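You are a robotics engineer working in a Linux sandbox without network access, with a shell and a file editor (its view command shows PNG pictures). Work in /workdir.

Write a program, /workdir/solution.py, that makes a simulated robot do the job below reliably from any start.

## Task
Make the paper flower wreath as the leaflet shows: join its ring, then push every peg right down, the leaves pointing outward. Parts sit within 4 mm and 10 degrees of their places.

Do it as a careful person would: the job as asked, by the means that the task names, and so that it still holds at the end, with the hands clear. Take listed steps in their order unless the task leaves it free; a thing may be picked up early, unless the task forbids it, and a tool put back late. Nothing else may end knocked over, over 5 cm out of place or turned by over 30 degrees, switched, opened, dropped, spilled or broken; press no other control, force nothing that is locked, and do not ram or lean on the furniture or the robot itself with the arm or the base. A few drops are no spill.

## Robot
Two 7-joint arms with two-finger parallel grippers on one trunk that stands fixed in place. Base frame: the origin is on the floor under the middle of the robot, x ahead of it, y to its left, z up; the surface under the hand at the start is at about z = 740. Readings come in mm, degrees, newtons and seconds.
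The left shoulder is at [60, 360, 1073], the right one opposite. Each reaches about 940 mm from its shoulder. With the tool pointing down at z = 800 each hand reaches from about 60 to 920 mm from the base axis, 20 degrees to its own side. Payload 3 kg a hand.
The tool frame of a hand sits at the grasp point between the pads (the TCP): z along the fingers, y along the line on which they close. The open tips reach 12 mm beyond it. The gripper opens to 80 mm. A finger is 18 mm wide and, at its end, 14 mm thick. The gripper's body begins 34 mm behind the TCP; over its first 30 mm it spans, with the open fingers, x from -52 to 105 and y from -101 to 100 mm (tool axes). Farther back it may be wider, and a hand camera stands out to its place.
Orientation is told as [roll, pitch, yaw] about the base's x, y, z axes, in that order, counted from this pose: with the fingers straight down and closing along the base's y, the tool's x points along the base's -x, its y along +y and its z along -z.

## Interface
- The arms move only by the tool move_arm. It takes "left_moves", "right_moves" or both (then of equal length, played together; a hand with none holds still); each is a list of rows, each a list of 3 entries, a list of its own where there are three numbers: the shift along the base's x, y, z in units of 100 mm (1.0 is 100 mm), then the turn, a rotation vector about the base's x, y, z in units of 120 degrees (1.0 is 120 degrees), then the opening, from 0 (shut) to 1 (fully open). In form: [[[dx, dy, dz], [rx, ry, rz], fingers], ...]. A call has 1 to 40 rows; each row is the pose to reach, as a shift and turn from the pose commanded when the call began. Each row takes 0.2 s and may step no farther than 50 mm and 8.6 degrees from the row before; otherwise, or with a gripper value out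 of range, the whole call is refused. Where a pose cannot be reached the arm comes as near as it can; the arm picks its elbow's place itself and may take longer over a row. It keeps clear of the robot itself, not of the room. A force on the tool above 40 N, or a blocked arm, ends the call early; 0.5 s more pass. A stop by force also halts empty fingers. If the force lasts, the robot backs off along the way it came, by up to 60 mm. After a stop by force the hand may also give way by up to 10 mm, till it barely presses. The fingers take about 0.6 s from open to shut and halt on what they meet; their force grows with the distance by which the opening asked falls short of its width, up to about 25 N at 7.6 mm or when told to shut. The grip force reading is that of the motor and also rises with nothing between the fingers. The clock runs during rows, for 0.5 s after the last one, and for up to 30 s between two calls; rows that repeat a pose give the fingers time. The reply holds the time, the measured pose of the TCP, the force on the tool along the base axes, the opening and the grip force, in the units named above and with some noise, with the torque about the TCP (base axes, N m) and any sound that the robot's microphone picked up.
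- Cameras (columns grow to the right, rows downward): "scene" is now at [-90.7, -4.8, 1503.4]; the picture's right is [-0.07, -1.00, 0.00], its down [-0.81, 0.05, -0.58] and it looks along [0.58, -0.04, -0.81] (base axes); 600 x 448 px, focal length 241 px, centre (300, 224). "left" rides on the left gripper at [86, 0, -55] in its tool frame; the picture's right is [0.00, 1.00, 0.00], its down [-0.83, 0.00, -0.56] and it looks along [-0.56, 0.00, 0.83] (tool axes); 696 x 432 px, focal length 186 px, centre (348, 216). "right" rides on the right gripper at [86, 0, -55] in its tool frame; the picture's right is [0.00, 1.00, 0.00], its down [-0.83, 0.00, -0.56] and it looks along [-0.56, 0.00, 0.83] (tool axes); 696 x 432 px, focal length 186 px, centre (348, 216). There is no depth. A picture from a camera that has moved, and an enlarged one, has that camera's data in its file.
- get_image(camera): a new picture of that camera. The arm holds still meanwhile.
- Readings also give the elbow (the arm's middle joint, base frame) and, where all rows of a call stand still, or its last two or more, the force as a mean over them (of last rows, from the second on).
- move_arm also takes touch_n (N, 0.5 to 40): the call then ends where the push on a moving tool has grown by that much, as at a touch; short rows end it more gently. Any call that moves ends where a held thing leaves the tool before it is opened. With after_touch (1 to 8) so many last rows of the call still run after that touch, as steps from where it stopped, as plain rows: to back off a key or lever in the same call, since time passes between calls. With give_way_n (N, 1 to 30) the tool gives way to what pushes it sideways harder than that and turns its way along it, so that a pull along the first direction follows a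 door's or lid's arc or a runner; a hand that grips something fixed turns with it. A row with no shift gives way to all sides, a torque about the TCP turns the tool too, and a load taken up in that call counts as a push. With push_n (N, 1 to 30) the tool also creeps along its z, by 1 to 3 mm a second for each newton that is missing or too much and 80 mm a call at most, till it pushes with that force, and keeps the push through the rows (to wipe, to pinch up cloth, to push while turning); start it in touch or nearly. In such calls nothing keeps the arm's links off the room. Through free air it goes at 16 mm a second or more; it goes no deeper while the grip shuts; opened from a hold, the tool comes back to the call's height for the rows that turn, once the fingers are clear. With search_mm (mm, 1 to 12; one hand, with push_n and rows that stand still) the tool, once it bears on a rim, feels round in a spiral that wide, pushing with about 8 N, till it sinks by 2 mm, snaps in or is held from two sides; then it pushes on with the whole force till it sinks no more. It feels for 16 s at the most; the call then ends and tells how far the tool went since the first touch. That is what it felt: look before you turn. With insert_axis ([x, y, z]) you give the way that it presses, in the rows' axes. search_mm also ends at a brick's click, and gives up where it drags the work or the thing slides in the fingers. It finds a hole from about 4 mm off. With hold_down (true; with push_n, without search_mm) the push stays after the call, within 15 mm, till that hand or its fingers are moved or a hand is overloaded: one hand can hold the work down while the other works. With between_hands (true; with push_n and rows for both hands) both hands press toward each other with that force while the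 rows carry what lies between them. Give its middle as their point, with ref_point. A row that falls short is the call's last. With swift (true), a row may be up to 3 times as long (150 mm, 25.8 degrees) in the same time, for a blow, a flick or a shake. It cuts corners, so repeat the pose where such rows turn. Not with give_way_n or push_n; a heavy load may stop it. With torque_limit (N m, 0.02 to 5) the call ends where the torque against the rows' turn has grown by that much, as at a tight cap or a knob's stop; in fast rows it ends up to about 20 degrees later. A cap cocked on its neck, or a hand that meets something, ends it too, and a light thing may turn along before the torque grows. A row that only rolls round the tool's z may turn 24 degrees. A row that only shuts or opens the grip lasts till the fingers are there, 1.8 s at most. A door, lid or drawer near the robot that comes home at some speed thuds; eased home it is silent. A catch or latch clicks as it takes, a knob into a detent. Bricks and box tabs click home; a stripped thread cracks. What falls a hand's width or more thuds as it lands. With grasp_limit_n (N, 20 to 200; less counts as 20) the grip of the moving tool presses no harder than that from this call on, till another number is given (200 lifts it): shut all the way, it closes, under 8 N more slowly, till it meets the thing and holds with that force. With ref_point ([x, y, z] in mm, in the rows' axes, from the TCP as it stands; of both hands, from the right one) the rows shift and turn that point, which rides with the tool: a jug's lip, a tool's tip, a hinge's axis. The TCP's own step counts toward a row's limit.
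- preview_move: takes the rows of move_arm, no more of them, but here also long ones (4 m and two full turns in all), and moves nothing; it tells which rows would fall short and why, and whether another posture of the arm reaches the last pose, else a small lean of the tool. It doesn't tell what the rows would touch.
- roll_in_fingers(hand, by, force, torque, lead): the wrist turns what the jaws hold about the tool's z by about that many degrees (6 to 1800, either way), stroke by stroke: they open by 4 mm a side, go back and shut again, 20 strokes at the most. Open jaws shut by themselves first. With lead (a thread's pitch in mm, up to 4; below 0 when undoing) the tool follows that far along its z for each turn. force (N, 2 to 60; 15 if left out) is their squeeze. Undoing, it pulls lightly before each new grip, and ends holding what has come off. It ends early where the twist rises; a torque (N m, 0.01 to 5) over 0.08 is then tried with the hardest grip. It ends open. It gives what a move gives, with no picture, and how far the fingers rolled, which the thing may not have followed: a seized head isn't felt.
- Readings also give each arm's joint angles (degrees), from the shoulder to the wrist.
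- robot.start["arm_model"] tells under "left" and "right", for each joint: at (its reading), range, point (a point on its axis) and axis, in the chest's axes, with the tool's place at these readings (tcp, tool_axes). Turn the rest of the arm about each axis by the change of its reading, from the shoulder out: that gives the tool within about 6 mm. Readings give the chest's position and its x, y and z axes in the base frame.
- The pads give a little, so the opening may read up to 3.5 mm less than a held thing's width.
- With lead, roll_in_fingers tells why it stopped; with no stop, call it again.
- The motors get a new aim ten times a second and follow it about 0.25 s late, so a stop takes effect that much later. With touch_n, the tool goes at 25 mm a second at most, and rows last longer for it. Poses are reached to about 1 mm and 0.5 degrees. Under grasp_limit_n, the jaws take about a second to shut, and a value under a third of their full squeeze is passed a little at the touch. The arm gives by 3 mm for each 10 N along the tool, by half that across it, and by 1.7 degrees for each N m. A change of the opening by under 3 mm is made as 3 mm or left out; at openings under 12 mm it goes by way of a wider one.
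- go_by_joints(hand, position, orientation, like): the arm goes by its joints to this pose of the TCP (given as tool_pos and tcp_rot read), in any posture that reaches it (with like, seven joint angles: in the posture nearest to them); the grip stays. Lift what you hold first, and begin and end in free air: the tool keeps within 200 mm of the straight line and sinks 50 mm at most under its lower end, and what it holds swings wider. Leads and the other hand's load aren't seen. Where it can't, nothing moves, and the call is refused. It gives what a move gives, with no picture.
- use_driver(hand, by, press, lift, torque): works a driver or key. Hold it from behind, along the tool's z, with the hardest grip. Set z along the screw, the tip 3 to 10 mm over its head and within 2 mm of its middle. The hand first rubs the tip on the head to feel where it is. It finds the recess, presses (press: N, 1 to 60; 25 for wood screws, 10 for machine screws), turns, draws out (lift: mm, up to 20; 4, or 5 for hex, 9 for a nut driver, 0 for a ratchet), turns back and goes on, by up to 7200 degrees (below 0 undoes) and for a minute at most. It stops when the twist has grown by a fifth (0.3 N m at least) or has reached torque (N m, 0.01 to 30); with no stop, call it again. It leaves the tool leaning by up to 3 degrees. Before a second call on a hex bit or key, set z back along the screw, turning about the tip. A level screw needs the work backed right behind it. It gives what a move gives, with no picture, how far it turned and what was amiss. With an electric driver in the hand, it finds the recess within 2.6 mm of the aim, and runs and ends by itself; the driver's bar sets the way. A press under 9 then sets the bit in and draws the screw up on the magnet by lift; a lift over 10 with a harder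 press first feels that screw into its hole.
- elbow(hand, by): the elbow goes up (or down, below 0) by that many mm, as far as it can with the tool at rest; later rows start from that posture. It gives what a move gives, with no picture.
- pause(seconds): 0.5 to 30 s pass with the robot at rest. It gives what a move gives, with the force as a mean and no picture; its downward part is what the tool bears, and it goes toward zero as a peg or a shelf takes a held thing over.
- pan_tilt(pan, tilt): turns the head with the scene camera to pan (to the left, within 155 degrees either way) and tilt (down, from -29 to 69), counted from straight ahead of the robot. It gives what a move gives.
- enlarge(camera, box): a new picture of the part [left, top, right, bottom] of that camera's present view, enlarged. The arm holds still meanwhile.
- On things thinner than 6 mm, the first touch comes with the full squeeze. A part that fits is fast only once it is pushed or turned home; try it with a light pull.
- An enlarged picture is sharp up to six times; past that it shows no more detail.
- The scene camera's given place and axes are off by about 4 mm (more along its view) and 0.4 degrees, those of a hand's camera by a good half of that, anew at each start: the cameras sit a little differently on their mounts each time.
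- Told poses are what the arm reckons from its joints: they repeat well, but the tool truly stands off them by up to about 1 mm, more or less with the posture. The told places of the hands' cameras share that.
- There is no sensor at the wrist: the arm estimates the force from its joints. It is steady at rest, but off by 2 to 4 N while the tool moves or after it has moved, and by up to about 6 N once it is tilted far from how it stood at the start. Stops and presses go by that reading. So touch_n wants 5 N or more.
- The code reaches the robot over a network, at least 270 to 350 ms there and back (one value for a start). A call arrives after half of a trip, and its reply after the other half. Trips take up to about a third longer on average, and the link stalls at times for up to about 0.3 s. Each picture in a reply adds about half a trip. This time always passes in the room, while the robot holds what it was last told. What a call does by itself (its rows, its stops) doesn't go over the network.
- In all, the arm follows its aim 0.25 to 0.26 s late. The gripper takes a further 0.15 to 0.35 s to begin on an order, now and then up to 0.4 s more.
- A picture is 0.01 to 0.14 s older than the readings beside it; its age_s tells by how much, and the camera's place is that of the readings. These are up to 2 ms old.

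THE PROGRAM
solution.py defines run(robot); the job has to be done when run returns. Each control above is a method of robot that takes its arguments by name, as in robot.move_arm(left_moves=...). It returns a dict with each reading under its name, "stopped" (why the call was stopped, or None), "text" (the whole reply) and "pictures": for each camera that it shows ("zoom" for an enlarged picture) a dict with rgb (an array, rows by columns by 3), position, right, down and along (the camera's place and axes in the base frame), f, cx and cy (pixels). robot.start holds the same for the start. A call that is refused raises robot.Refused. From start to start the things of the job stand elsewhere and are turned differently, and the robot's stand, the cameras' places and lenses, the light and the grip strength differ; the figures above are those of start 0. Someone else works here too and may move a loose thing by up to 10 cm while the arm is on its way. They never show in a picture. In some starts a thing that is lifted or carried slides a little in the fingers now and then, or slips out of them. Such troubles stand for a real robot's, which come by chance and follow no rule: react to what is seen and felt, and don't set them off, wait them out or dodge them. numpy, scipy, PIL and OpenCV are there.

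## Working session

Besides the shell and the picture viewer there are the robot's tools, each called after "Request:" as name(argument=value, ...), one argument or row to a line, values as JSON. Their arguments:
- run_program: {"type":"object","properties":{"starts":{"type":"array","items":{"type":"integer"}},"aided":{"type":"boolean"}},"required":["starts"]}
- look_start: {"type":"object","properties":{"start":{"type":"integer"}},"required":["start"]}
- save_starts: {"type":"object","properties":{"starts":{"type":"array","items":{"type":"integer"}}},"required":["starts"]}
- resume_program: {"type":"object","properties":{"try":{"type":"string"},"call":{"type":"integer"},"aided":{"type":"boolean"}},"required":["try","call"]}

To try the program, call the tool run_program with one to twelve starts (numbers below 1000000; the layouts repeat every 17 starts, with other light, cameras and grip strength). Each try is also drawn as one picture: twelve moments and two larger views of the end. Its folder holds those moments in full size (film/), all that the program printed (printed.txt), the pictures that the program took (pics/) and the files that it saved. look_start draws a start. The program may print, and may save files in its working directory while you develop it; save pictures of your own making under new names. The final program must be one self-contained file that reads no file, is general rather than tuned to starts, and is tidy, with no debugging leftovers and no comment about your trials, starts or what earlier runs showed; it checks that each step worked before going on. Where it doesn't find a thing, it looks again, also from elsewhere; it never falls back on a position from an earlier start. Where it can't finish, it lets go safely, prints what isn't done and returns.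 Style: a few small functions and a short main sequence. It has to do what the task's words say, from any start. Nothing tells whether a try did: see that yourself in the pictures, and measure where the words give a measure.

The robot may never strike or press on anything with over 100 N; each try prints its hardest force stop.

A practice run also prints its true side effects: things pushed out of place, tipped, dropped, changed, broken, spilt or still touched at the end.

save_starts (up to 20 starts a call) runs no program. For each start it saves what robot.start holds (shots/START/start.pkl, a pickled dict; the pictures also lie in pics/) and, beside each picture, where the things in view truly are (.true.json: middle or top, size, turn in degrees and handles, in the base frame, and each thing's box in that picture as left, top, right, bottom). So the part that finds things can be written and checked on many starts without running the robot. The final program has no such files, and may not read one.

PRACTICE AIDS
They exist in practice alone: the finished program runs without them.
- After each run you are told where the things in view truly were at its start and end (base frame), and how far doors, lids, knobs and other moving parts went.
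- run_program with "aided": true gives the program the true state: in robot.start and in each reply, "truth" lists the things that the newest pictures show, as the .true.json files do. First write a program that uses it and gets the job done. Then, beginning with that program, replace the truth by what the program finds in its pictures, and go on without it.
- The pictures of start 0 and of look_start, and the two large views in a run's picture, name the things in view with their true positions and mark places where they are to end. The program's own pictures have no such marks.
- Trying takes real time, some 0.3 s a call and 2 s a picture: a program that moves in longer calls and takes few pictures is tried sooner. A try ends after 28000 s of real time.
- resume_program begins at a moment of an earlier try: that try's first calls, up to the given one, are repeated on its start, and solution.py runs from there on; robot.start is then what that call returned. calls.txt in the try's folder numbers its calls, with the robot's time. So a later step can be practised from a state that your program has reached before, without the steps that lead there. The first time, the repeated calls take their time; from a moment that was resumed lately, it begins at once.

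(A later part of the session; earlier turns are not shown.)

Request:
run_program(
  starts=[1,3,4,6,9,13],
)

```text
start 1: the program ran to its end; ended at 1932 s after 1225 calls; force stops 0; side effects: none; picture: runs/021_start1/film.png
truly, at the start (base frame, mm): wreath arc middle [325.0, -320.0, 758.0], turned -90.0 degrees; wreath arc middle [400.0, -320.0, 758.0], turned -90.0 degrees; wreath arc middle [475.0, -320.0, 758.0], turned -90.0 degrees; leaf sprig middle [560.0, 324.0, 764.0], turned 57.0 degrees; leaf sprig middle [739.0, 342.0, 749.0], turned 8.0 degrees; leaf sprig middle [619.0, -237.0, 760.0], turned 177.0 degrees; leaf sprig middle [590.0, -404.0, 758.0], turned -158.0 degrees; paper zinnia middle [295.0, 373.0, 766.0], turned -157.0 degrees; paper marigold middle [325.0, 262.0, 772.0], turned -90.0 degrees; paper zinnia middle [403.0, 340.0, 772.0], turned -90.0 degrees; paper marigold middle [351.0, 168.0, 771.0], turned 148.0 degrees; paper zinnia middle [297.0, 75.0, 771.0], turned 35.0 degrees; paper marigold middle [403.0, 262.0, 772.0], turned -90.0 degrees; paper zinnia middle [481.0, 262.0, 772.0], turned -90.0 degrees; paper marigold middle [443.0, 166.0, 771.0], turned -136.0 degrees; ribbon bow middle [481.0, 340.0, 767.0], turned -90.0 degrees
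truly, at the end (base frame, mm): wreath arc middle [451.0, -105.0, 758.0], turned -179.0 degrees; wreath arc middle [377.0, -25.0, 758.0], turned 91.0 degrees; wreath arc middle [458.0, 50.0, 758.0], turned 1.0 degrees; leaf sprig middle [538.0, 58.0, 769.0], turned 46.0 degrees; leaf sprig middle [369.0, 56.0, 769.0], turned 136.0 degrees; leaf sprig middle [540.0, -112.0, 769.0], turned -44.0 degrees; leaf sprig middle [370.0, -114.0, 769.0], turned -134.0 degrees; paper zinnia middle [425.0, -112.0, 776.0], turned -155.0 degrees; paper marigold middle [486.0, -112.0, 776.0], turned -145.0 degrees; paper zinnia middle [539.0, -57.0, 776.0], turned -110.0 degrees; paper marigold middle [371.0, -60.0, 776.0], turned 123.0 degrees; paper zinnia middle [370.0, 1.0, 776.0], turned -88.0 degrees; paper marigold middle [538.0, 4.0, 776.0], turned -144.0 degrees; paper zinnia middle [484.0, 57.0, 776.0], turned 40.0 degrees; paper marigold middle [422.0, 56.0, 776.0], turned 35.0 degrees; ribbon bow middle [589.0, -27.0, 771.0], turned 90.0 degrees
Trying again: the sprig does not sit right.
Trying again: the sprig does not sit right.
Trying again: the sprig does not sit right.
Trying again: the sprig does not sit right.
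Trying again: the sprig does not sit right.
Trying again: the sprig does not sit right.
Trying again: no way to look at the zinnia.
Trying again: no way to look at the zinnia.
Trying again: no way to look at the zinnia.
Trying again: no way to look at the zinnia.
Trying again: no way to look at the zinnia.
The wreath is done.

start 3: the program crashed; ended at 1175 s after 734 calls; force stops 0; side effects: wreath zinnia is still touched; picture: runs/021_start3/film.png
truly, at the start (base frame, mm): wreath arc middle [375.0, -270.0, 758.0], turned -90.0 degrees; wreath arc middle [450.0, -270.0, 758.0], turned -90.0 degrees; wreath arc middle [525.0, -270.0, 758.0], turned -90.0 degrees; leaf sprig middle [693.0, 346.0, 749.0], turned 84.0 degrees; leaf sprig middle [672.0, 232.0, 753.0], turned 114.0 degrees; leaf sprig middle [619.0, -188.0, 764.0], turned -11.0 degrees; leaf sprig middle [654.0, -316.0, 761.0], turned 167.0 degrees; paper zinnia middle [377.0, 487.0, 762.0], turned -141.0 degrees; paper marigold middle [355.0, 322.0, 771.0], turned -54.0 degrees; paper zinnia middle [453.0, 390.0, 772.0], turned -90.0 degrees; paper marigold middle [417.0, 28.0, 771.0], turned -132.0 degrees; paper zinnia middle [392.0, 142.0, 771.0], turned 128.0 degrees; paper marigold middle [453.0, 312.0, 772.0], turned -90.0 degrees; paper zinnia middle [531.0, 312.0, 772.0], turned -90.0 degrees; paper marigold middle [531.0, 234.0, 772.0], turned -90.0 degrees; ribbon bow middle [375.0, 234.0, 768.0], turned -67.0 degrees
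truly, at the end (base frame, mm): wreath arc middle [501.0, -52.0, 758.0], turned -180.0 degrees; wreath arc middle [426.0, 30.0, 758.0], turned 90.0 degrees; wreath arc middle [508.0, 103.0, 758.0], turned 0.0 degrees; leaf sprig middle [419.0, 111.0, 769.0], turned 135.0 degrees; leaf sprig middle [588.0, 110.0, 770.0], turned 45.0 degrees; leaf sprig middle [590.0, -59.0, 769.0], turned -45.0 degrees; leaf sprig middle [420.0, -59.0, 769.0], turned -134.0 degrees; paper zinnia middle [551.0, -236.0, 792.0], turned 1.0 degrees; paper marigold middle [355.0, 322.0, 771.0], turned -54.0 degrees; paper zinnia middle [589.0, -5.0, 776.0], turned -110.0 degrees; paper marigold middle [368.0, 166.0, 771.0], turned 108.0 degrees; paper zinnia middle [535.0, 110.0, 776.0], turned 137.0 degrees; paper marigold middle [453.0, 312.0, 772.0], turned -90.0 degrees; paper zinnia middle [419.0, 56.0, 776.0], turned 131.0 degrees; paper marigold middle [531.0, 234.0, 772.0], turned -90.0 degrees; ribbon bow middle [375.0, 234.0, 768.0], turned -68.0 degrees
Traceback (most recent call last):
  File "solution.py", line 1308, in run
    def run(robot): _run(Spy(robot))
                    ~~~~^^^^^^^^^^^^
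  File "solution.py", line 1273, in run
    make_wreath(rig, bench)
    ~~~~~~~~~~~^^^^^^^^^^^^
  File "solution.py", line 1257, in make_wreath
    next_step(rig, bench)
    ~~~~~~~~~^^^^^^^^^^^^
  File "solution.py", line 1231, in next_step
    set_part(rig, bench, kind, points[rig.setbacks // 2 % len(points)])
    ~~~~~~~~^^^^^^^^^^^^^^^^^^^^^^^^^^^^^^^^^^^^^^^^^^^^^^^^^^^^^^^^^^^
  File "solution.py", line 1109, in set_part
    return set_down(rig, bench, hand)
  File "solution.py", line 1012, in set_down
    rig.travel(hand, lift(15) @ tool)
    ~~~~~~~~~~^^^^^^^^^^^^^^^^^^^^^^^
  File "solution.py", line 261, in travel
    through = self.move(hand, *self.route(hand, goal), opening=opening)
  File "solution.py", line 225, in move
    self.state = self.robot.move_arm(**{hand + "_moves": rows}, **options)
                 ~~~~~~~~~~~~~~~~~~~^^^^^^^^^^^^^^^^^^^^^^^^^^^^^^^^^^^^^^
  File "solution.py", line 1292, in call
    out = getattr(s.r, name)(**kw); s.n += 1; CALLS[0] = s.n
Refused: row 3 steps farther than a row can; nothing moved

start 4: the program ran to its end; ended at 1259 s after 799 calls; force stops 0; side effects: none; picture: runs/021_start4/film.png
truly, at the start (base frame, mm): wreath arc middle [426.0, -269.0, 758.0], turned -90.0 degrees; wreath arc middle [501.0, -269.0, 758.0], turned -90.0 degrees; wreath arc middle [576.0, -269.0, 758.0], turned -90.0 degrees; leaf sprig middle [707.0, 415.0, 764.0], turned 160.0 degrees; leaf sprig middle [712.0, 285.0, 755.0], turned 58.0 degrees; leaf sprig middle [677.0, -159.0, 760.0], turned 162.0 degrees; leaf sprig middle [672.0, -330.0, 765.0], turned -90.0 degrees; paper zinnia middle [425.0, 390.0, 772.0], turned -90.0 degrees; paper marigold middle [425.0, 312.0, 772.0], turned -90.0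 degrees; paper zinnia middle [503.0, 390.0, 772.0], turned -90.0 degrees; paper marigold middle [389.0, 222.0, 771.0], turned -66.0 degrees; paper zinnia middle [469.0, 200.0, 771.0], turned 78.0 degrees; paper marigold middle [503.0, 312.0, 772.0], turned -90.0 degrees; paper zinnia middle [404.0, 89.0, 771.0], turned -157.0 degrees; paper marigold middle [581.0, 234.0, 772.0], turned -90.0 degrees; ribbon bow middle [607.0, 386.0, 765.0], turned -159.0 degrees
truly, at the end (base frame, mm): wreath arc middle [551.0, -52.0, 758.0], turned -180.0 degrees; wreath arc middle [572.0, -26.0, 775.0], turned -96.0 degrees; wreath arc middle [560.0, 103.0, 758.0], turned 0.0 degrees; leaf sprig middle [584.0, -122.0, 771.0], turned -33.0 degrees; leaf sprig middle [640.0, 111.0, 769.0], turned 45.0 degrees; leaf sprig middle [639.0, -58.0, 770.0], turned -45.0 degrees; leaf sprig middle [552.0, -185.0, 758.0], turned -16.0 degrees; paper zinnia middle [425.0, 390.0, 772.0], turned -90.0 degrees; paper marigold middle [425.0, 312.0, 772.0], turned -90.0 degrees; paper zinnia middle [503.0, 390.0, 772.0], turned -90.0 degrees; paper marigold middle [389.0, 222.0, 771.0], turned -66.0 degrees; paper zinnia middle [469.0, 200.0, 771.0], turned 78.0 degrees; paper marigold middle [503.0, 312.0, 772.0], turned -90.0 degrees; paper zinnia middle [404.0, 89.0, 771.0], turned -157.0 degrees; paper marigold middle [581.0, 234.0, 772.0], turned -90.0 degrees; ribbon bow middle [607.0, 386.0, 765.0], turned -159.0 degrees
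Trying again: the sprig does not sit right.
Trying again: the sprig does not sit right.
Trying again: the sprig does not sit right.
Trying again: the sprig does not sit right.
Trying again: the sprig is not where it was.
Trying again: the hole for the sprig is not in sight.
Trying again: the sprig has moved.
Trying again: the sprig has moved.
Trying again: the sprig has moved.
Trying again: the sprig has moved.
Not in place: sprig, zinnia, zinnia, zinnia, zinnia, marigold, marigold, marigold, marigold, bow

start 6: the program ran to its end; ended at 1981 s after 1220 calls; force stops 0; side effects: none; picture: runs/021_start6/film.png
truly, at the start (base frame, mm): wreath arc middle [525.0, -319.0, 758.0], turned -90.0 degrees; wreath arc middle [600.0, -320.0, 758.0], turned -90.0 degrees; wreath arc middle [675.0, -320.0, 758.0], turned -90.0 degrees; leaf sprig middle [772.0, 317.0, 765.0], turned -90.0 degrees; leaf sprig middle [764.0, 129.0, 758.0], turned -19.0 degrees; leaf sprig middle [790.0, -191.0, 758.0], turned 38.0 degrees; leaf sprig middle [806.0, -355.0, 758.0], turned 65.0 degrees; paper zinnia middle [494.0, 335.0, 771.0], turned 149.0 degrees; paper marigold middle [525.0, 262.0, 772.0], turned -90.0 degrees; paper zinnia middle [603.0, 340.0, 772.0], turned -90.0 degrees; paper marigold middle [622.0, -112.0, 771.0], turned 72.0 degrees; paper zinnia middle [511.0, -61.0, 771.0], turned -101.0 degrees; paper marigold middle [603.0, 262.0, 772.0], turned -90.0 degrees; paper zinnia middle [681.0, 262.0, 772.0], turned -90.0 degrees; paper marigold middle [534.0, 75.0, 771.0], turned -123.0 degrees; ribbon bow middle [726.0, 365.0, 760.0], turned 92.0 degrees
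truly, at the end (base frame, mm): wreath arc middle [647.0, -105.0, 758.0], turned 179.0 degrees; wreath arc middle [576.0, -22.0, 758.0], turned 89.0 degrees; wreath arc middle [658.0, 50.0, 758.0], turned -1.0 degrees; leaf sprig middle [569.0, 58.0, 769.0], turned 134.0 degrees; leaf sprig middle [737.0, 56.0, 770.0], turned 45.0 degrees; leaf sprig middle [737.0, -113.0, 769.0], turned -46.0 degrees; leaf sprig middle [567.0, -111.0, 769.0], turned -136.0 degrees; paper zinnia middle [737.0, -59.0, 776.0], turned 53.0 degrees; paper marigold middle [569.0, -58.0, 776.0], turned -66.0 degrees; paper zinnia middle [569.0, 4.0, 776.0], turned 69.0 degrees; paper marigold middle [682.0, -112.0, 776.0], turned 81.0 degrees; paper zinnia middle [621.0, -112.0, 776.0], turned 96.0 degrees; paper marigold middle [737.0, 2.0, 776.0], turned 166.0 degrees; paper zinnia middle [684.0, 56.0, 776.0], turned 81.0 degrees; paper marigold middle [623.0, 57.0, 776.0], turned -114.0 degrees; ribbon bow middle [787.0, -29.0, 771.0], turned 90.0 degrees
Trying again: the right hand did not get to [ 635. -108.  791.].
Trying again: the fingers met something beside the sprig.
Trying again: the fingers met something beside the sprig.
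Trying again: the sprig does not sit right.
Trying again: the sprig does not sit right.
The wreath is done.

start 9: the program crashed; ended at 130 s after 85 calls; force stops 0; side effects: wreath zinnia is still touched; picture: runs/021_start9/film.png
truly, at the start (base frame, mm): wreath arc middle [475.0, -269.0, 758.0], turned -90.0 degrees; wreath arc middle [550.0, -270.0, 758.0], turned -90.0 degrees; wreath arc middle [625.0, -270.0, 758.0], turned -90.0 degrees; leaf sprig middle [722.0, 367.0, 765.0], turned -90.0 degrees; leaf sprig middle [889.0, 322.0, 749.0], turned -166.0 degrees; leaf sprig middle [754.0, -123.0, 758.0], turned 103.0 degrees; leaf sprig middle [756.0, -314.0, 759.0], turned 17.0 degrees; paper zinnia middle [475.0, 390.0, 772.0], turned -90.0 degrees; paper marigold middle [475.0, 312.0, 772.0], turned -90.0 degrees; paper zinnia middle [553.0, 390.0, 772.0], turned -90.0 degrees; paper marigold middle [453.0, 153.0, 771.0], turned -98.0 degrees; paper zinnia middle [513.0, -55.0, 771.0], turned 123.0 degrees; paper marigold middle [553.0, 312.0, 772.0], turned -90.0 degrees; paper zinnia middle [631.0, 312.0, 772.0], turned -90.0 degrees; paper marigold middle [647.0, 159.0, 771.0], turned -69.0 degrees; ribbon bow middle [631.0, 390.0, 767.0], turned -90.0 degrees
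truly, at the end (base frame, mm): wreath arc middle [475.0, -269.0, 758.0], turned -90.0 degrees; wreath arc middle [550.0, -270.0, 758.0], turned -90.0 degrees; wreath arc middle [625.0, -270.0, 758.0], turned -90.0 degrees; leaf sprig middle [722.0, 367.0, 765.0], turned -90.0 degrees; leaf sprig middle [889.0, 322.0, 749.0], turned -166.0 degrees; leaf sprig middle [754.0, -123.0, 758.0], turned 103.0 degrees; leaf sprig middle [756.0, -314.0, 759.0], turned 17.0 degrees; paper zinnia middle [475.0, 390.0, 772.0], turned -90.0 degrees; paper marigold middle [475.0, 312.0, 772.0], turned -90.0 degrees; paper zinnia middle [553.0, 390.0, 772.0], turned -90.0 degrees; paper marigold middle [453.0, 153.0, 771.0], turned -98.0 degrees; paper zinnia middle [671.0, -116.0, 791.0], turned 2.0 degrees; paper marigold middle [553.0, 312.0, 772.0], turned -90.0 degrees; paper zinnia middle [631.0, 312.0, 772.0], turned -90.0 degrees; paper marigold middle [647.0, 159.0, 771.0], turned -69.0 degrees; ribbon bow middle [631.0, 390.0, 767.0], turned -90.0 degrees
Trying again: the zinnia has moved.
Traceback (most recent call last):
  File "solution.py", line 1308, in run
    def run(robot): _run(Spy(robot))
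                    ~~~~^^^^^^^^^^^^
  File "solution.py", line 1273, in run
    make_wreath(rig, bench)
    ~~~~~~~~~~~^^^^^^^^^^^^
  File "solution.py", line 1257, in make_wreath
    next_step(rig, bench)
    ~~~~~~~~~^^^^^^^^^^^^
  File "solution.py", line 1224, in next_step
    return set_down(rig, bench, hand)
  File "solution.py", line 1012, in set_down
    rig.travel(hand, lift(15) @ tool)
    ~~~~~~~~~~^^^^^^^^^^^^^^^^^^^^^^^
  File "solution.py", line 261, in travel
    through = self.move(hand, *self.route(hand, goal), opening=opening)
  File "solution.py", line 225, in move
    self.state = self.robot.move_arm(**{hand + "_moves": rows}, **options)
                 ~~~~~~~~~~~~~~~~~~~^^^^^^^^^^^^^^^^^^^^^^^^^^^^^^^^^^^^^^
  File "solution.py", line 1292, in call
    out = getattr(s.r, name)(**kw); s.n += 1; CALLS[0] = s.n
Refused: row 4 steps farther than a row can; nothing moved

start 13: the program ran to its end; ended at 1900 s after 1191 calls; force stops 0; side effects: none; picture: runs/021_start13/film.png
truly, at the start (base frame, mm): wreath arc middle [326.0, -319.0, 758.0], turned -90.0 degrees; wreath arc middle [401.0, -319.0, 758.0], turned -90.0 degrees; wreath arc middle [476.0, -319.0, 758.0], turned -90.0 degrees; leaf sprig middle [611.0, 287.0, 758.0], turned -74.0 degrees; leaf sprig middle [607.0, 185.0, 758.0], turned 111.0 degrees; leaf sprig middle [624.0, -239.0, 753.0], turned 176.0 degrees; leaf sprig middle [603.0, -390.0, 753.0], turned -145.0 degrees; paper zinnia middle [302.0, 354.0, 771.0], turned -33.0 degrees; paper marigold middle [325.0, 262.0, 772.0], turned -90.0 degrees; paper zinnia middle [403.0, 340.0, 772.0], turned -90.0 degrees; paper marigold middle [342.0, 127.0, 771.0], turned 1.0 degrees; paper zinnia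 middle [321.0, 50.0, 771.0], turned -12.0 degrees; paper marigold middle [403.0, 262.0, 772.0], turned -90.0 degrees; paper zinnia middle [481.0, 262.0, 772.0], turned -90.0 degrees; paper marigold middle [490.0, 99.0, 771.0], turned 100.0 degrees; ribbon bow middle [494.0, 415.0, 750.0], turned -170.0 degrees
truly, at the end (base frame, mm): wreath arc middle [447.0, -110.0, 758.0], turned 178.0 degrees; wreath arc middle [377.0, -26.0, 758.0], turned 88.0 degrees; wreath arc middle [461.0, 44.0, 758.0], turned -2.0 degrees; leaf sprig middle [372.0, 54.0, 769.0], turned 133.0 degrees; leaf sprig middle [542.0, 49.0, 769.0], turned 43.0 degrees; leaf sprig middle [536.0, -120.0, 769.0], turned -47.0 degrees; leaf sprig middle [367.0, -115.0, 769.0], turned -137.0 degrees; paper zinnia middle [538.0, -66.0, 776.0], turned 50.0 degrees; paper marigold middle [325.0, 262.0, 772.0], turned -90.0 degrees; paper zinnia middle [370.0, 0.0, 776.0], turned -142.0 degrees; paper marigold middle [342.0, 127.0, 771.0], turned 1.0 degrees; paper zinnia middle [469.0, 140.0, 772.0], turned 66.0 degrees; paper marigold middle [403.0, 262.0, 772.0], turned -90.0 degrees; paper zinnia middle [488.0, 51.0, 776.0], turned -112.0 degrees; paper marigold middle [521.0, -194.0, 771.0], turned 101.0 degrees; ribbon bow middle [494.0, 415.0, 750.0], turned -170.0 degrees
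Trying again: the right hand did not get to [388. -93. 804.].
Trying again: the right hand did not get to [ 385. -100.  804.].
Trying again: the right hand did not get to [385. -95. 804.].
Trying again: the right hand did not get to [388. -94. 804.].
Trying again: the hole for the sprig is not in sight.
Trying again: the fingers met something beside the zinnia.
Trying again: the fingers met something beside the zinnia.
Trying again: the fingers met something beside the zinnia.
Trying again: the fingers met something beside the zinnia.
Trying again: the fingers met something beside the zinnia.
Trying again: the fingers met something beside the zinnia.
Trying again: the fingers met something beside the zinnia.
Trying again: the fingers met something beside the zinnia.
Trying again: the fingers met something beside the zinnia.
Trying again: the fingers met something beside the zinnia.
Trying again: the fingers met something beside the zinnia.
Trying again: the fingers met something beside the zinnia.
Trying again: the fingers met something beside the zinnia.
Trying again: the fingers met something beside the zinnia.
Not in place: zinnia, marigold, marigold, marigold, marigold, bow
```

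```bash
cd /workdir; ls; wc -l src/*.py; cat mk.sh; cat src/a_core.py
```

```text
dev
mk.sh
pics
runs
shots
solution.py
src
start0
  315 src/a_core.py
  139 src/b_arcs.py
  108 src/c_ring.py
  163 src/d_shapes.py
  120 src/e_bench.py
    1 src/exp0.py
   23 src/exp1.py
   24 src/exp2.py
   15 src/exp3.py
  106 src/f_plan.py
  168 src/g_pegs.py
  156 src/h_main.py
   33 src/z_dbg.py
 1371 total
#!/bin/bash
# usage: ./mk.sh [exp file]
cd /workdir; cat src/[a-y]_*.py > solution.py; if [ -n "$1" ]; then cat src/z_dbg.py src/$1.py >> solution.py; fi
python3 -c "import solution" && wc -l solution.py
"""Makes the paper flower wreath: joins the ring, then sets sprigs, zinnias, marigolds and bow.

Lengths are in mm, angles in degrees, and poses are 4 x 4 matrices in the base frame.
"""
import contextlib
import copy
import itertools
from collections import namedtuple

import cv2
import numpy as np
from numpy.linalg import inv, norm
from scipy.ndimage import gaussian_filter, gaussian_filter1d, map_coordinates
from scipy.optimize import least_squares
from scipy.spatial import cKDTree
from scipy.spatial.transform import Rotation

HANDS = ("left", "right")
SIDE = {"left": 1, "right": -1}
TABLE_Z = 740.0
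ARC_Z = 767.0
CLEAR_Z = 850.0
REST_Z = 1080.0
ARC_THICKNESS = 18.0
RANDOM = np.random.default_rng(0)


class Setback(Exception):
    """A step did not work; it can be tried again after a new look."""


# ------------------------------------------------------------------ geometry

def frame(position=(0, 0, 0), turn=(0, 0, 0)):
    pose = np.eye(4)
    pose[:3, :3] = cv2.Rodrigues(np.radians(np.array(turn, float)))[0]
    pose[:3, 3] = position
    return pose


def spin(angle):
    return frame(turn=(0, 0, angle))


def lift(height):
    return frame((0, 0, height))


def nudged(pose, x, point):
    """The pose after a small shift and a turn about one of its points."""
    return pose @ frame(np.add(point, x[:3]), x[3:6]) @ frame(np.negative(point))


def carry(pose, points):
    return np.asarray(points, float) @ pose[:3, :3].T + pose[:3, 3]


def turn_of(pose):
    return Rotation.from_matrix(pose[:3, :3]).as_rotvec(degrees=True)


def tilt_of(pose):
    return np.degrees(np.arccos(np.clip(pose[2, 2], -1, 1)))


def is_near(pose, other, distance, angle):
    off = inv(other) @ pose
    return norm(off[:3, 3]) < distance and norm(turn_of(off)) < angle


def heading(vector):
    return np.degrees(np.arctan2(vector[1], vector[0]))


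def polar(radius, angle):
    return radius * np.array([np.cos(np.radians(angle)), np.sin(np.radians(angle))])


def wrap(angle):
    return (angle + 180) % 360 - 180


def at_height(points, z):
    points = np.asarray(points, float)
    return np.concatenate([points, np.full(points.shape[:-1] + (1,), z)], -1)


DOWN = frame(turn=(0, 180, 0))


def tool_pose(position, twist=0, lean=(0, 0)):
    """The fingers point down, twisted about the vertical and then leant by a level turn."""
    return frame(position, (*lean, 0)) @ spin(twist) @ DOWN


def tool_coordinates(hand, pose):
    """Position, twist and lean of a tool pose, the twist within the wrist's range."""
    up = -pose[:3, 2]
    lean = polar(np.degrees(np.arccos(np.clip(up[2], -1, 1))), heading(up) + 90)
    twist = heading((frame(turn=(*-lean, 0)) @ pose @ DOWN)[:, 0])
    middle = middle_twist(hand, pose)
    return np.r_[pose[:3, 3], middle + wrap(twist - middle), lean]


def shoulder(hand):
    return np.array([60, 360 * SIDE[hand], 1073.0])


def middle_twist(hand, pose):
    return heading(carry(pose, (0, 0, -207)) - shoulder(hand)) - 45 * SIDE[hand]


# ------------------------------------------------------------------ pictures

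class View:
    """A white-balanced picture with its camera's pose (axes: right, down, along)."""

    def __init__(self, picture, error=np.eye(4), white=255.0):
        self.rgb = picture["rgb"].astype(np.float32) / np.float32(white)
        self.told = np.eye(4)
        self.told[:3] = np.transpose([picture[k] for k in ("right", "down", "along", "position")])
        self.pose = self.told @ error
        self.focal = picture["f"]
        self.centre = np.array([picture["cx"], picture["cy"]]) - 0.5

    def shrunk(self, factor):
        small = copy.copy(self)
        small.rgb = cv2.resize(self.rgb, None, fx=1 / factor, fy=1 / factor, interpolation=cv2.INTER_AREA)
        small.focal, small.centre = self.focal / factor, (self.centre + 0.5) / factor - 0.5
        return small

    def pixels(self, local):
        return self.centre + self.focal * local[..., :2] / np.maximum(local[..., 2:], 1)

    def project(self, points):
        return self.pixels(carry(inv(self.pose), points))

    def rays(self, pixels):
        return at_height((np.asarray(pixels) - self.centre) / self.focal, 1) @ self.pose[:3, :3].T

    def cast(self, pixels, z):
        rays, eye = self.rays(pixels), self.pose[:3, 3]
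        return eye + rays * (z - eye[2]) / np.minimum(rays[..., 2:], -1e-3)

    def plan(self, image, grid):
        """The image as it lies on a grid of points."""
        return cv2.remap(image, self.project(grid).astype(np.float32), None, cv2.INTER_LINEAR)

    def colours(self):
        """How surely each pixel shows each of the job's colours, from 0 to 1."""
        def within(x, low, high, soft):
            return np.clip(np.minimum(x - low, high - x) / soft + 0.5, 0, 1)

        hue, pure, light = cv2.split(cv2.cvtColor(cv2.GaussianBlur(self.rgb, (0, 0), 0.8), cv2.COLOR_RGB2HSV))
        lit = within(light * pure, 0.035, 9, 0.03)
        return {"green": within(hue, 68, 132, 10) * within(pure, 0.42, 9, 0.15) * lit,
                "yellow": within(hue, 24, 64, 8) * within(pure, 0.66, 9, 0.12) * lit,
                "wood": within(hue, 18, 66, 10) * within(pure, 0.2, 0.66, 0.1) * lit,
                "magenta": within(hue, 285, 344, 8) * within(pure, 0.5, 9, 0.2) * lit,
                "red": within(wrap(hue), -16, 16, 8) * within(pure, 0.45, 9, 0.2) * lit,
                "mat": within(hue, 135, 200, 10) * within(pure, 0.2, 9, 0.1),
                "white": within(pure, -1, 0.2, 0.1) * within(light, 0.55, 9, 0.2)}

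    def greenness(self):
        return cv2.GaussianBlur(self.rgb @ np.float32([0.5, 1, -1]), (0, 0), 1)


def plan_grid(centre, half, step):
    offsets = [np.arange(-h, h + 1e-6, step) for h in np.broadcast_to(half, 2)]
    return at_height(np.stack(np.meshgrid(*offsets, indexing="ij"), -1) + centre[:2], centre[2])


def white_of(picture):
    pixels = picture["rgb"].reshape(-1, 3)
    darkest = pixels.min(1)
    return np.median(pixels[darkest >= np.percentile(darkest, 97)], 0)


# ------------------------------------------------------------------ the robot

class Rig:
    """The robot's controls in terms of poses."""

    def __init__(self, robot):
        self.robot, self.state = robot, robot.start
        self.opening = {hand: 80.0 for hand in HANDS}
        self.load = {hand: None for hand in HANDS}
        self.safe_x, self.setbacks = np.inf, 0
        self.lens = dict(robot.start["pictures"])
        self.mount = {hand: inv(self.pose(hand)) @ View(self.lens[hand]).told for hand in HANDS}
        self.error = {camera: np.eye(4) for camera in self.lens}
        self.white = {camera: white_of(picture) for camera, picture in self.lens.items()}

    def pose(self, hand):
        turn = Rotation.from_euler("xyz", self.state[hand + "_tcp_rot"], degrees=True)
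        return frame(self.state[hand + "_tool_pos"], turn.as_rotvec(degrees=True)) @ DOWN

    def gap(self, hand):
        return self.state[hand + "_finger_gap"]

    def rows(self, hand, poses):
        now, turn, rows = self.pose(hand), np.zeros(3), []
        for pose in poses:
            short = turn_of(pose @ inv(now))
            turn = min(short, short * (1 - 360 / max(norm(short), 1e-6)), key=lambda way: norm(way - turn))
            rows.append([list((pose - now)[:3, 3] / 100), list(turn / 120), self.opening[hand] / 80])
        return rows

    def path(self, hand, goals, step, turn=8):
        corners = [tool_coordinates(hand, pose) for pose in (self.pose(hand), *goals)]
        for a, b in zip(corners, corners[1:]):
            if len(goals) > 1 and norm(b - a) < 1e-3:
                continue
            count = int(max(norm((b - a)[:3]) / step, norm((b - a)[3:]) / turn)) + 1
            for c in np.linspace(a, b, count + 1)[1:]:
                yield tool_pose(c[:3], c[3], c[4:])

    def move(self, hand, *goals, step=40, opening=None, **options):
        """Goes through the goals in straight lines; tells whether it came through unstopped."""
        if opening is not None:
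            self.opening[hand] = opening
        poses = list(self.path(hand, goals, step)) or [goals[-1]]
        for first in range(0, len(poses), 20):
            rows = self.rows(hand, poses[first:first + 20])
            self.state = self.robot.move_arm(**{hand + "_moves": rows}, **options)
            if self.state["stopped"]:
                return False
        return True

    def ease_arm(self, hand, swing=90):
        """Raises an elbow that has swung out, and undoes a wound-up shoulder well above the table."""
        here = self.pose(hand)
        azimuth = heading(carry(here, (0, 0, -207)) - shoulder(hand))
        if abs((self.state[hand + "_elbow"] - shoulder(hand))[:2] @ polar(1, azimuth + 90)) > swing:
            self.state = self.robot.elbow(hand=hand, by=200)
        joints = self.state[hand + "_joint angles"]
        if abs(joints[2]) > 100:
            self.move(hand, lift(max(0, 960 - here[2, 3])) @ here)
            with contextlib.suppress(self.robot.Refused):
                self.state = self.robot.go_by_joints(
                    hand=hand, position=self.state[hand + "_tool_pos"], orientation=self.state[hand + "_tcp_rot"],
                    like=[-SIDE[hand] * azimuth, 10, 0, joints[3], 0, *joints[5:]])
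            self.move(hand, here)

    def route(self, hand, goal):
        """The corners of the way to above the goal: up, and across on the near side of the leaflet."""
        ends = [lift(max(0, CLEAR_Z - pose[2, 3])) @ pose for pose in (self.pose(hand), goal)]
        if is_near(*ends, 200, 20):
            return ends
        detour = [frame((min(0, self.safe_x - pose[0, 3]), 0, 0)) @ pose for pose in ends if pose[2, 3] < REST_Z - 20]
        return ends[0], *detour, ends[1]

    def can_reach(self, hand, goals):
        poses = list(self.path(hand, (*self.route(hand, goals[0]), *goals), 200, 30))
        reply = self.robot.preview_move(**{hand + "_moves": self.rows(hand, poses)})
        note("preview", reply["text"][:200]) if "every row is in reach" not in reply["text"] else None
        return "every row is in reach" in reply["text"]

    def travel(self, hand, goal, opening=None):
        """Up, across and down to the goal."""
        through = self.move(hand, *self.route(hand, goal), opening=opening)
        self.ease_arm(hand)
        if through and not is_near(self.pose(hand), goal, 1.5, 1):
            through = self.move(hand, goal, step=20)
        if not (through and is_near(self.pose(hand), goal, 4, 3)):
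            raise Setback(f"the {hand} hand did not get to {goal[:3, 3].round()}")

    def park(self, *hands):
        """Takes hands up and aside, out of the head's view."""
        for hand in hands:
            rest = tool_pose((690, 360 * SIDE[hand], REST_Z))
            if not is_near(self.pose(hand), rest, 10, 10):
                self.move(hand, *self.route(hand, rest), step=48)
                self.ease_arm(hand, 15)

    def stay(self, hand, opening=None, count=1, **options):
        if opening is not None:
            self.opening[hand] = opening
        rows = [[[0, 0, 0], [0, 0, 0], self.opening[hand] / 80]] * count
        self.state = self.robot.move_arm(**{hand + "_moves": rows}, **options)

    def settle(self, hand, goal, point, within):
        """Nudges the tool till a point that it carries stands where the goal puts it."""
        self.move(hand, goal)
        for _ in range(8):
            now = self.pose(hand)
            miss = carry(goal, point) - carry(now, point)
            if norm(miss[:2]) < within and abs(miss[2]) < 0.8:
                break
            self.move(hand, frame(0.6 * miss) @ now)

    def shows(self, hand, tool, point):
        """Whether the hand's camera has the point well inside its picture from this pose."""
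        right, down, along = carry(inv(tool @ self.mount[hand]), point)
        return abs(right) < 1.5 * along and -0.95 * along < down < 0.6 * along

    def look(self, camera, point=None, radius=None, balance=False):
        """A picture; with a point, enlarged to that radius round it."""
        if point is None:
            self.lens[camera] = self.robot.get_image(camera=camera)["pictures"][camera]
            return View(self.lens[camera], self.error[camera], self.white[camera])
        whole = View(self.lens[camera], self.error[camera])
        if camera in HANDS:
            whole.pose = self.pose(camera) @ self.mount[camera] @ self.error[camera]
        size = np.array(whole.rgb.shape[1::-1])
        depth = carry(inv(whole.pose), point)[2]
        half = size * np.clip(whole.focal * radius / depth / size[1], 1 / 12, 1 / 2)
        middle = np.clip(whole.project(point), half, size - half)
        box = [int(v) for v in (*(middle - half), *(middle + half))]
        picture = self.robot.enlarge(camera=camera, box=box)["pictures"]["zoom"]
        if balance:
            self.white[camera] = white_of(picture)
        return View(picture, self.error[camera], self.white[camera])
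```

```bash
cd /workdir; cat src/e_bench.py src/f_plan.py
```

```text
# ------------------------------------------------------------------ what lies where

KINDS = ("sprig", "zinnia", "marigold", "bow")
PEG_DEPTH = 13.3
SEATS = {kind: [spin(first + 90 * k) @ frame((MID_RADIUS, 0, -PEG_DEPTH)) for k in range(4)]
         for kind, first in (("sprig", 45), ("zinnia", -20), ("marigold", 20))}
SEATS["bow"] = [frame((TAB_HOLE, 0, -PEG_DEPTH), (0, 0, 90))]
SAME_TURNS = {"sprig": (0,), "bow": (0, 180), **{kind: range(0, 360, 15) for kind in ROUND}}
# For each colour: the height of the middle of what has it, and of its top.
HEIGHTS = {"magenta": (778, 794), "yellow": (778, 794), "red": (768, 783),
           "green": (762, 780), "wood": (758, 764), "mat": (749, 749)}


def find_leaflet(view, hanger):
    guess = frame((*hanger[:2, 3] + (230, 0), TABLE_Z))
    sight = Sight(view.shrunk(2), SHAPES["leaflet"], guess[:3, 3])
    sight.evidence = cv2.morphologyEx(sight.evidence, cv2.MORPH_CLOSE, np.ones((9, 9)))[..., None]
    return refine([sight], guess, (50, 50, 0, 0, 0, 12), 25)[1]


class Bench:
    """What is known of the table: the wreath so far, the loose things, and all that is in the way."""

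    def __init__(self, hanger, leaflet):
        self.home, self.ring, self.leaflet = hanger, [hanger], [(SHAPES["leaflet"], leaflet)]
        self.placed, self.loose, self.loose_arcs = set(), [], []
        self.grid = plan_grid(hanger[:3, 3] + (90, 0, 0), (306, 570), 3)
        self.layers = {colour: np.zeros(self.grid.shape[:2], bool) for colour in HEIGHTS}
        face = carry(leaflet, plan_grid((148, 0, 0), (148, 212), 8).reshape(-1, 3) @ [(0.5, 0, 0.87), (0, 1, 0), (0, 0, 0)])
        self.leaflet_points = np.vstack([face] + [face[::3] + (behind, 0, 0) for behind in (40, 80, 120)])

    def seat(self, kind, k):
        return self.ring[0] @ SEATS[kind][k]

    def empty_seats(self, kind):
        return [k for k in range(len(SEATS[kind])) if (kind, k) not in self.placed]

    def arcs(self):
        return [(SHAPES["arc" if k else "hanger"], arc) for k, arc in enumerate(self.ring + self.loose_arcs)]

    def parts(self):
        return [(SHAPES[kind], self.seat(kind, k)) for kind, k in self.placed]

    def known(self):
        return self.arcs() + self.parts()

    def count_in(self, kind, part):
        """Counts the part as done if it sits right down in an empty seat; tells whether it does."""
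        for k, turn in itertools.product(self.empty_seats(kind), SAME_TURNS[kind]):
            seat = self.seat(kind, k) @ spin(turn)
            if is_near(part @ lift(22), seat @ lift(22), 5, 12) and part[2, 3] - seat[2, 3] < 3:
                self.placed.add((kind, k))
                return True
        return False

    def check_parts(self, view):
        """Strikes off the parts that this view doesn't show in their seats."""
        for kind, k in list(self.placed):
            shape, seat = SHAPES[kind], self.seat(kind, k)
            where = cover(view, [(shape, seat)], 0, shape.colours[0]) > 0
            if Sight(view, shape, seat[:3, 3]).evidence[where, 0].mean() < -0.5:
                note("struck", kind, k, view=view)
                self.placed.remove((kind, k))

    def survey(self, views):
        """Maps the colours that the views show beside the known things, and lists the loose parts."""
        plans = {colour: 0 for colour in HEIGHTS}
        for view in views:
            colours, unknown = view.colours(), 1 - cover(view, self.parts() + self.leaflet, 6)
            for colour in ("green", "wood", "mat"):
                colours[colour] *= 1 - cover(view, self.arcs(), 6)
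            for colour, (z, _) in HEIGHTS.items():
                shown = cv2.morphologyEx(colours[colour] * unknown, cv2.MORPH_OPEN, np.ones((3, 3)))
                plans[colour] = np.maximum(plans[colour], [view.plan(shown, at_height(self.grid[..., :2], z + dz))
                                                           for dz in (-5, 5)])
        self.layers = {colour: plan.min(0) > 0.5 for colour, plan in plans.items()}
        self.loose = []
        for kind in KINDS:
            density = gaussian_filter(plans[SHAPES[kind].colours[0]].mean(0), 4.5)
            for _ in self.empty_seats(kind):
                if density.max() > (0.3 if kind in ROUND else 0.12):
                    point = self.grid.reshape(-1, 3)[density.argmax()]
                    self.loose.append((kind, point))
                    density[norm(self.grid - point, axis=2) < (42 if kind in ROUND else 55)] = 0

    def forget(self, points):
        """Takes the loose part at these points off the map."""
        apart = cKDTree(points[:, :2]).query(self.grid[..., :2], distance_upper_bound=20)[0] > 13
        for colour in ("magenta", "yellow", "red", "green"):
            self.layers[colour] &= apart

    def obstacles(self, point):
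        """Points on all that stands near this point."""
        cloud = [self.leaflet_points] + [carry(pose, shape.points) for shape, pose in self.known()]
        for colour, (_, top) in HEIGHTS.items():
            cells = self.grid[::2, ::2, :2][self.layers[colour][::2, ::2]]
            cloud += [at_height(cells, z) for z in range(top, 748, -18)]
        cloud = np.vstack(cloud)
        return cloud[norm((cloud - point)[:, :2], axis=1) < np.where(cloud[:, 2] > 750, 150 + (cloud[:, 2] - 750), 60)]

    def wreath_room(self):
        """The cells that the wreath and the fingers that join it need."""
        cells = carry(inv(self.home), self.grid)[..., :2]
        leaves = [norm(cells - polar(128, a), axis=2) < 28 for a in range(45, 360, 90)]
        return np.any([norm(cells, axis=2) < 136, *leaves], 0)

    def in_the_way(self):
        room = self.wreath_room()
        return [(kind, point) for kind, point in self.loose
                if (room & self.layers[SHAPES[kind].colours[0]] & (norm(self.grid - point, axis=2) < 40)).sum() > 3]

    def free_spot(self, hand):
        """The middle of a bare patch of the mat, by choice on this hand's side."""
        bare = cv2.morphologyEx(np.uint8(self.layers["mat"]), cv2.MORPH_CLOSE, np.ones((3, 3))) & ~self.wreath_room()
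        room = 3 * cv2.distanceTransform(bare, cv2.DIST_L2, 5)
        handy = np.array([self.home[0, 3], self.home[1, 3] + 200 * SIDE[hand], self.home[2, 3]])
        worth = np.minimum(room, 75) - 0.04 * norm(self.grid - handy, axis=2)
        return self.grid.reshape(-1, 3)[worth.argmax()]


# ------------------------------------------------------------------ choosing poses for the hand

MAT_Z = 749.0
# Boxes of the hand that reach back without end: least x, greatest x, least |y|, greatest |y|, front z.
HAND_BOXES = [(-25, 25, -99, 101, -34), (-52, 0, -99, 16, -41), (0, 92, -99, 30, -46),
              (0, 112, -99, 30, -66), (-50, 50, -99, 50, -105)]
# Ways to take a part: height over the peg's tip, turns about the peg, width there, opening to come with.
PEG_GRIP = 5, (0, 90, 180, 270), 7, 30
GRIPS = {"sprig": [(29, (0, 180), 14, 34), PEG_GRIP],
         "bow": [(30, (0, 180), 18, 36), (25, (90, 270), 73, 80), PEG_GRIP],
         **{kind: [(height, range(0, 360, 15), 46, 60) for height in (33, 26)] for kind in ROUND}}
REGRIP_COST = 25
Plan = namedtuple("Plan", "cost poses width opening", defaults=(None, None))


def clearance(tool, obstacles, width, opening, floor):
    """The least distance of the hand from the obstacles and the floor; below 0 where they meet."""
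    boxes = np.float32(HAND_BOXES + [(-9, 9, width / 2, opening / 2 + 14, 12), (-11, 11, width / 2, opening / 2 + 26, -15)])
    left, right, inner, outer, front = boxes.T[:, :, None]
    x, y, z = np.float32(carry(inv(tool), obstacles).T)
    apart = np.maximum.reduce([left - x, x - right, inner - abs(y), abs(y) - outer, z - front])
    up = tool[2]
    lowest = up[3] + np.minimum(left * up[0], right * up[0]) - outer * abs(up[1]) + front * up[2]
    return min(apart.min(initial=99), lowest.min() - floor)


def strain(hand, tool):
    """By how much (mm or degrees) a pose lies beyond the arm's easy range."""
    flange = carry(tool, (0, 0, -207)) - shoulder(hand)
    outward = flange - tool[:3, 2] * (flange @ tool[:3, 2])
    wrist = flange - 88 * outward / norm(outward)
    twist = tool_coordinates(hand, tool)[3] - middle_twist(hand, tool)
    return max(norm(wrist) - 700, 230 - norm(wrist[:2]), abs(twist) - 145, 0)


def hazard(hand, tool, obstacles, width=80, opening=80, floor=MAT_Z):
    """The cost of a tool pose: for being near things, for leaning, and for straining the arm."""
    lean = tilt_of(tool @ DOWN)
    if lean > 56:
        return np.inf
    near = -clearance(tool, obstacles, width, opening, floor) / 3
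    return 10 * (np.exp(near) if near < 1 else np.e * near) + (lean / 25) ** 2 + (strain(hand, tool) / 6) ** 2


def best_plan(rig, hand, plans, purpose, limit=130):
    """The cheapest of the plans whose poses the arm can reach; after setbacks, chance has a say."""
    tried = []
    for plan in sorted(plans, key=lambda plan: plan.cost + rig.setbacks * RANDOM.exponential()):
        if plan.cost < limit and len(tried) < 12 and not any(is_near(plan.poses[0], pose, 10, 12) for pose in tried):
            if rig.can_reach(hand, plan.poses):
                return plan
            tried.append(plan.poses[0])
    raise Setback(f"no way to {purpose}")


def hand_for(rig, point, *onward):
    """The hand that has these points best within its reach; after setbacks, chance has a say."""
    def bother(hand):
        spans = norm((np.array([point, *onward]) - shoulder(hand))[:, :2], axis=1)
        return (np.maximum(340 - spans, spans - 740).clip(0).sum() + 0.1 * spans[0]
                + 15 * rig.setbacks * RANDOM.exponential())

    return min(HANDS, key=bother)


def grasps(hand, kind, part, obstacles, seat=None, seat_obstacles=None):
    """All ways to take a part, with an eye to its seat if one is given."""
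    points = carry(part, SHAPES[kind].points)
    floor = np.clip(points[:, 2].min(), TABLE_Z, MAT_Z)
    for height, turns, width, opening in GRIPS[kind]:
        cloud = np.vstack([obstacles, points[norm(SHAPES[kind].points - (0, 0, height), axis=1) > width / 2 + 20]])
        rolls = (0,) if kind in ROUND else range(-30, 31, 10)
        for pitch, roll, short in itertools.product(range(-180, 180, 10), rolls, (0, 4)):
            slant = frame(turn=(0, pitch, 0)) @ frame(turn=(roll, 0, 0))
            grips = [lift(height) @ spin(turn) @ slant @ DOWN @ lift(-short) for turn in turns]
            regrips = (seat is not None) + (tilt_of(slant) > 112) + 2 * (tilt_of(slant) > 145)
            onward = [0.1 * tilt_of(slant) + REGRIP_COST * regrips] * len(grips)
            if seat is not None and tilt_of(slant) < 33:
                direct = [hazard(hand, seat @ grip, seat_obstacles, width, width + 8) + (tilt_of(slant) / 18) ** 2
                          for grip in grips]
                onward = np.minimum(onward, direct if kind == "sprig" else min(direct))
            for grip, cost in zip(grips, onward):
                cost += hazard(hand, part @ grip, cloud, width, opening, floor) + (roll / 9) ** 2 + short
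                cost += (GRIPS[kind][0][0] - height) / 2
                if cost < np.inf:
                    yield Plan(cost, (part @ grip @ lift(-40), part @ grip), width, opening)


def set_downs(hand, kind, held, spot, obstacles, width):
    """All ways to set a held part down at the spot, as upright as can be."""
    askew = DOWN @ held
    for lean, twist in itertools.product(np.linspace(0, min(tilt_of(askew), 55), 9), range(0, 360, 15)):
        tool = spin(twist) @ frame(turn=(*polar(lean, heading(askew[:, 2]) - 90), 0)) @ DOWN
        points = carry(tool @ held, SHAPES[kind].points)
        middle = carry(tool @ held, SHAPES[kind].middle)
        tool = frame((*(spot - middle)[:2], MAT_Z - points[:, 2].min())) @ tool
        yield Plan(hazard(hand, tool, obstacles, width, width + 14) + 0.25 * tilt_of(tool @ held), [tool])


def view_rounds(hand, point, obstacles):
    """All ways to show a point to the hand's camera from three sides."""
    for twist, back, height in itertools.product(range(0, 360, 30), (0, 50, 100), (0, 40, 80)):
        facing = frame((*point[:2], CLEAR_Z + height), (0, 0, twist))
        poses = [facing @ frame((ahead - back, aside, 0)) @ DOWN for ahead, aside in ((60, 90), (0, 0), (60, -90))]
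        cost = max(hazard(hand, lift(-15) @ pose, obstacles, 0, 110) for pose in poses)
        yield Plan(cost + height / 20 + back / 100 + abs(wrap(twist - heading(point - shoulder(hand)))) / 90, poses)
```

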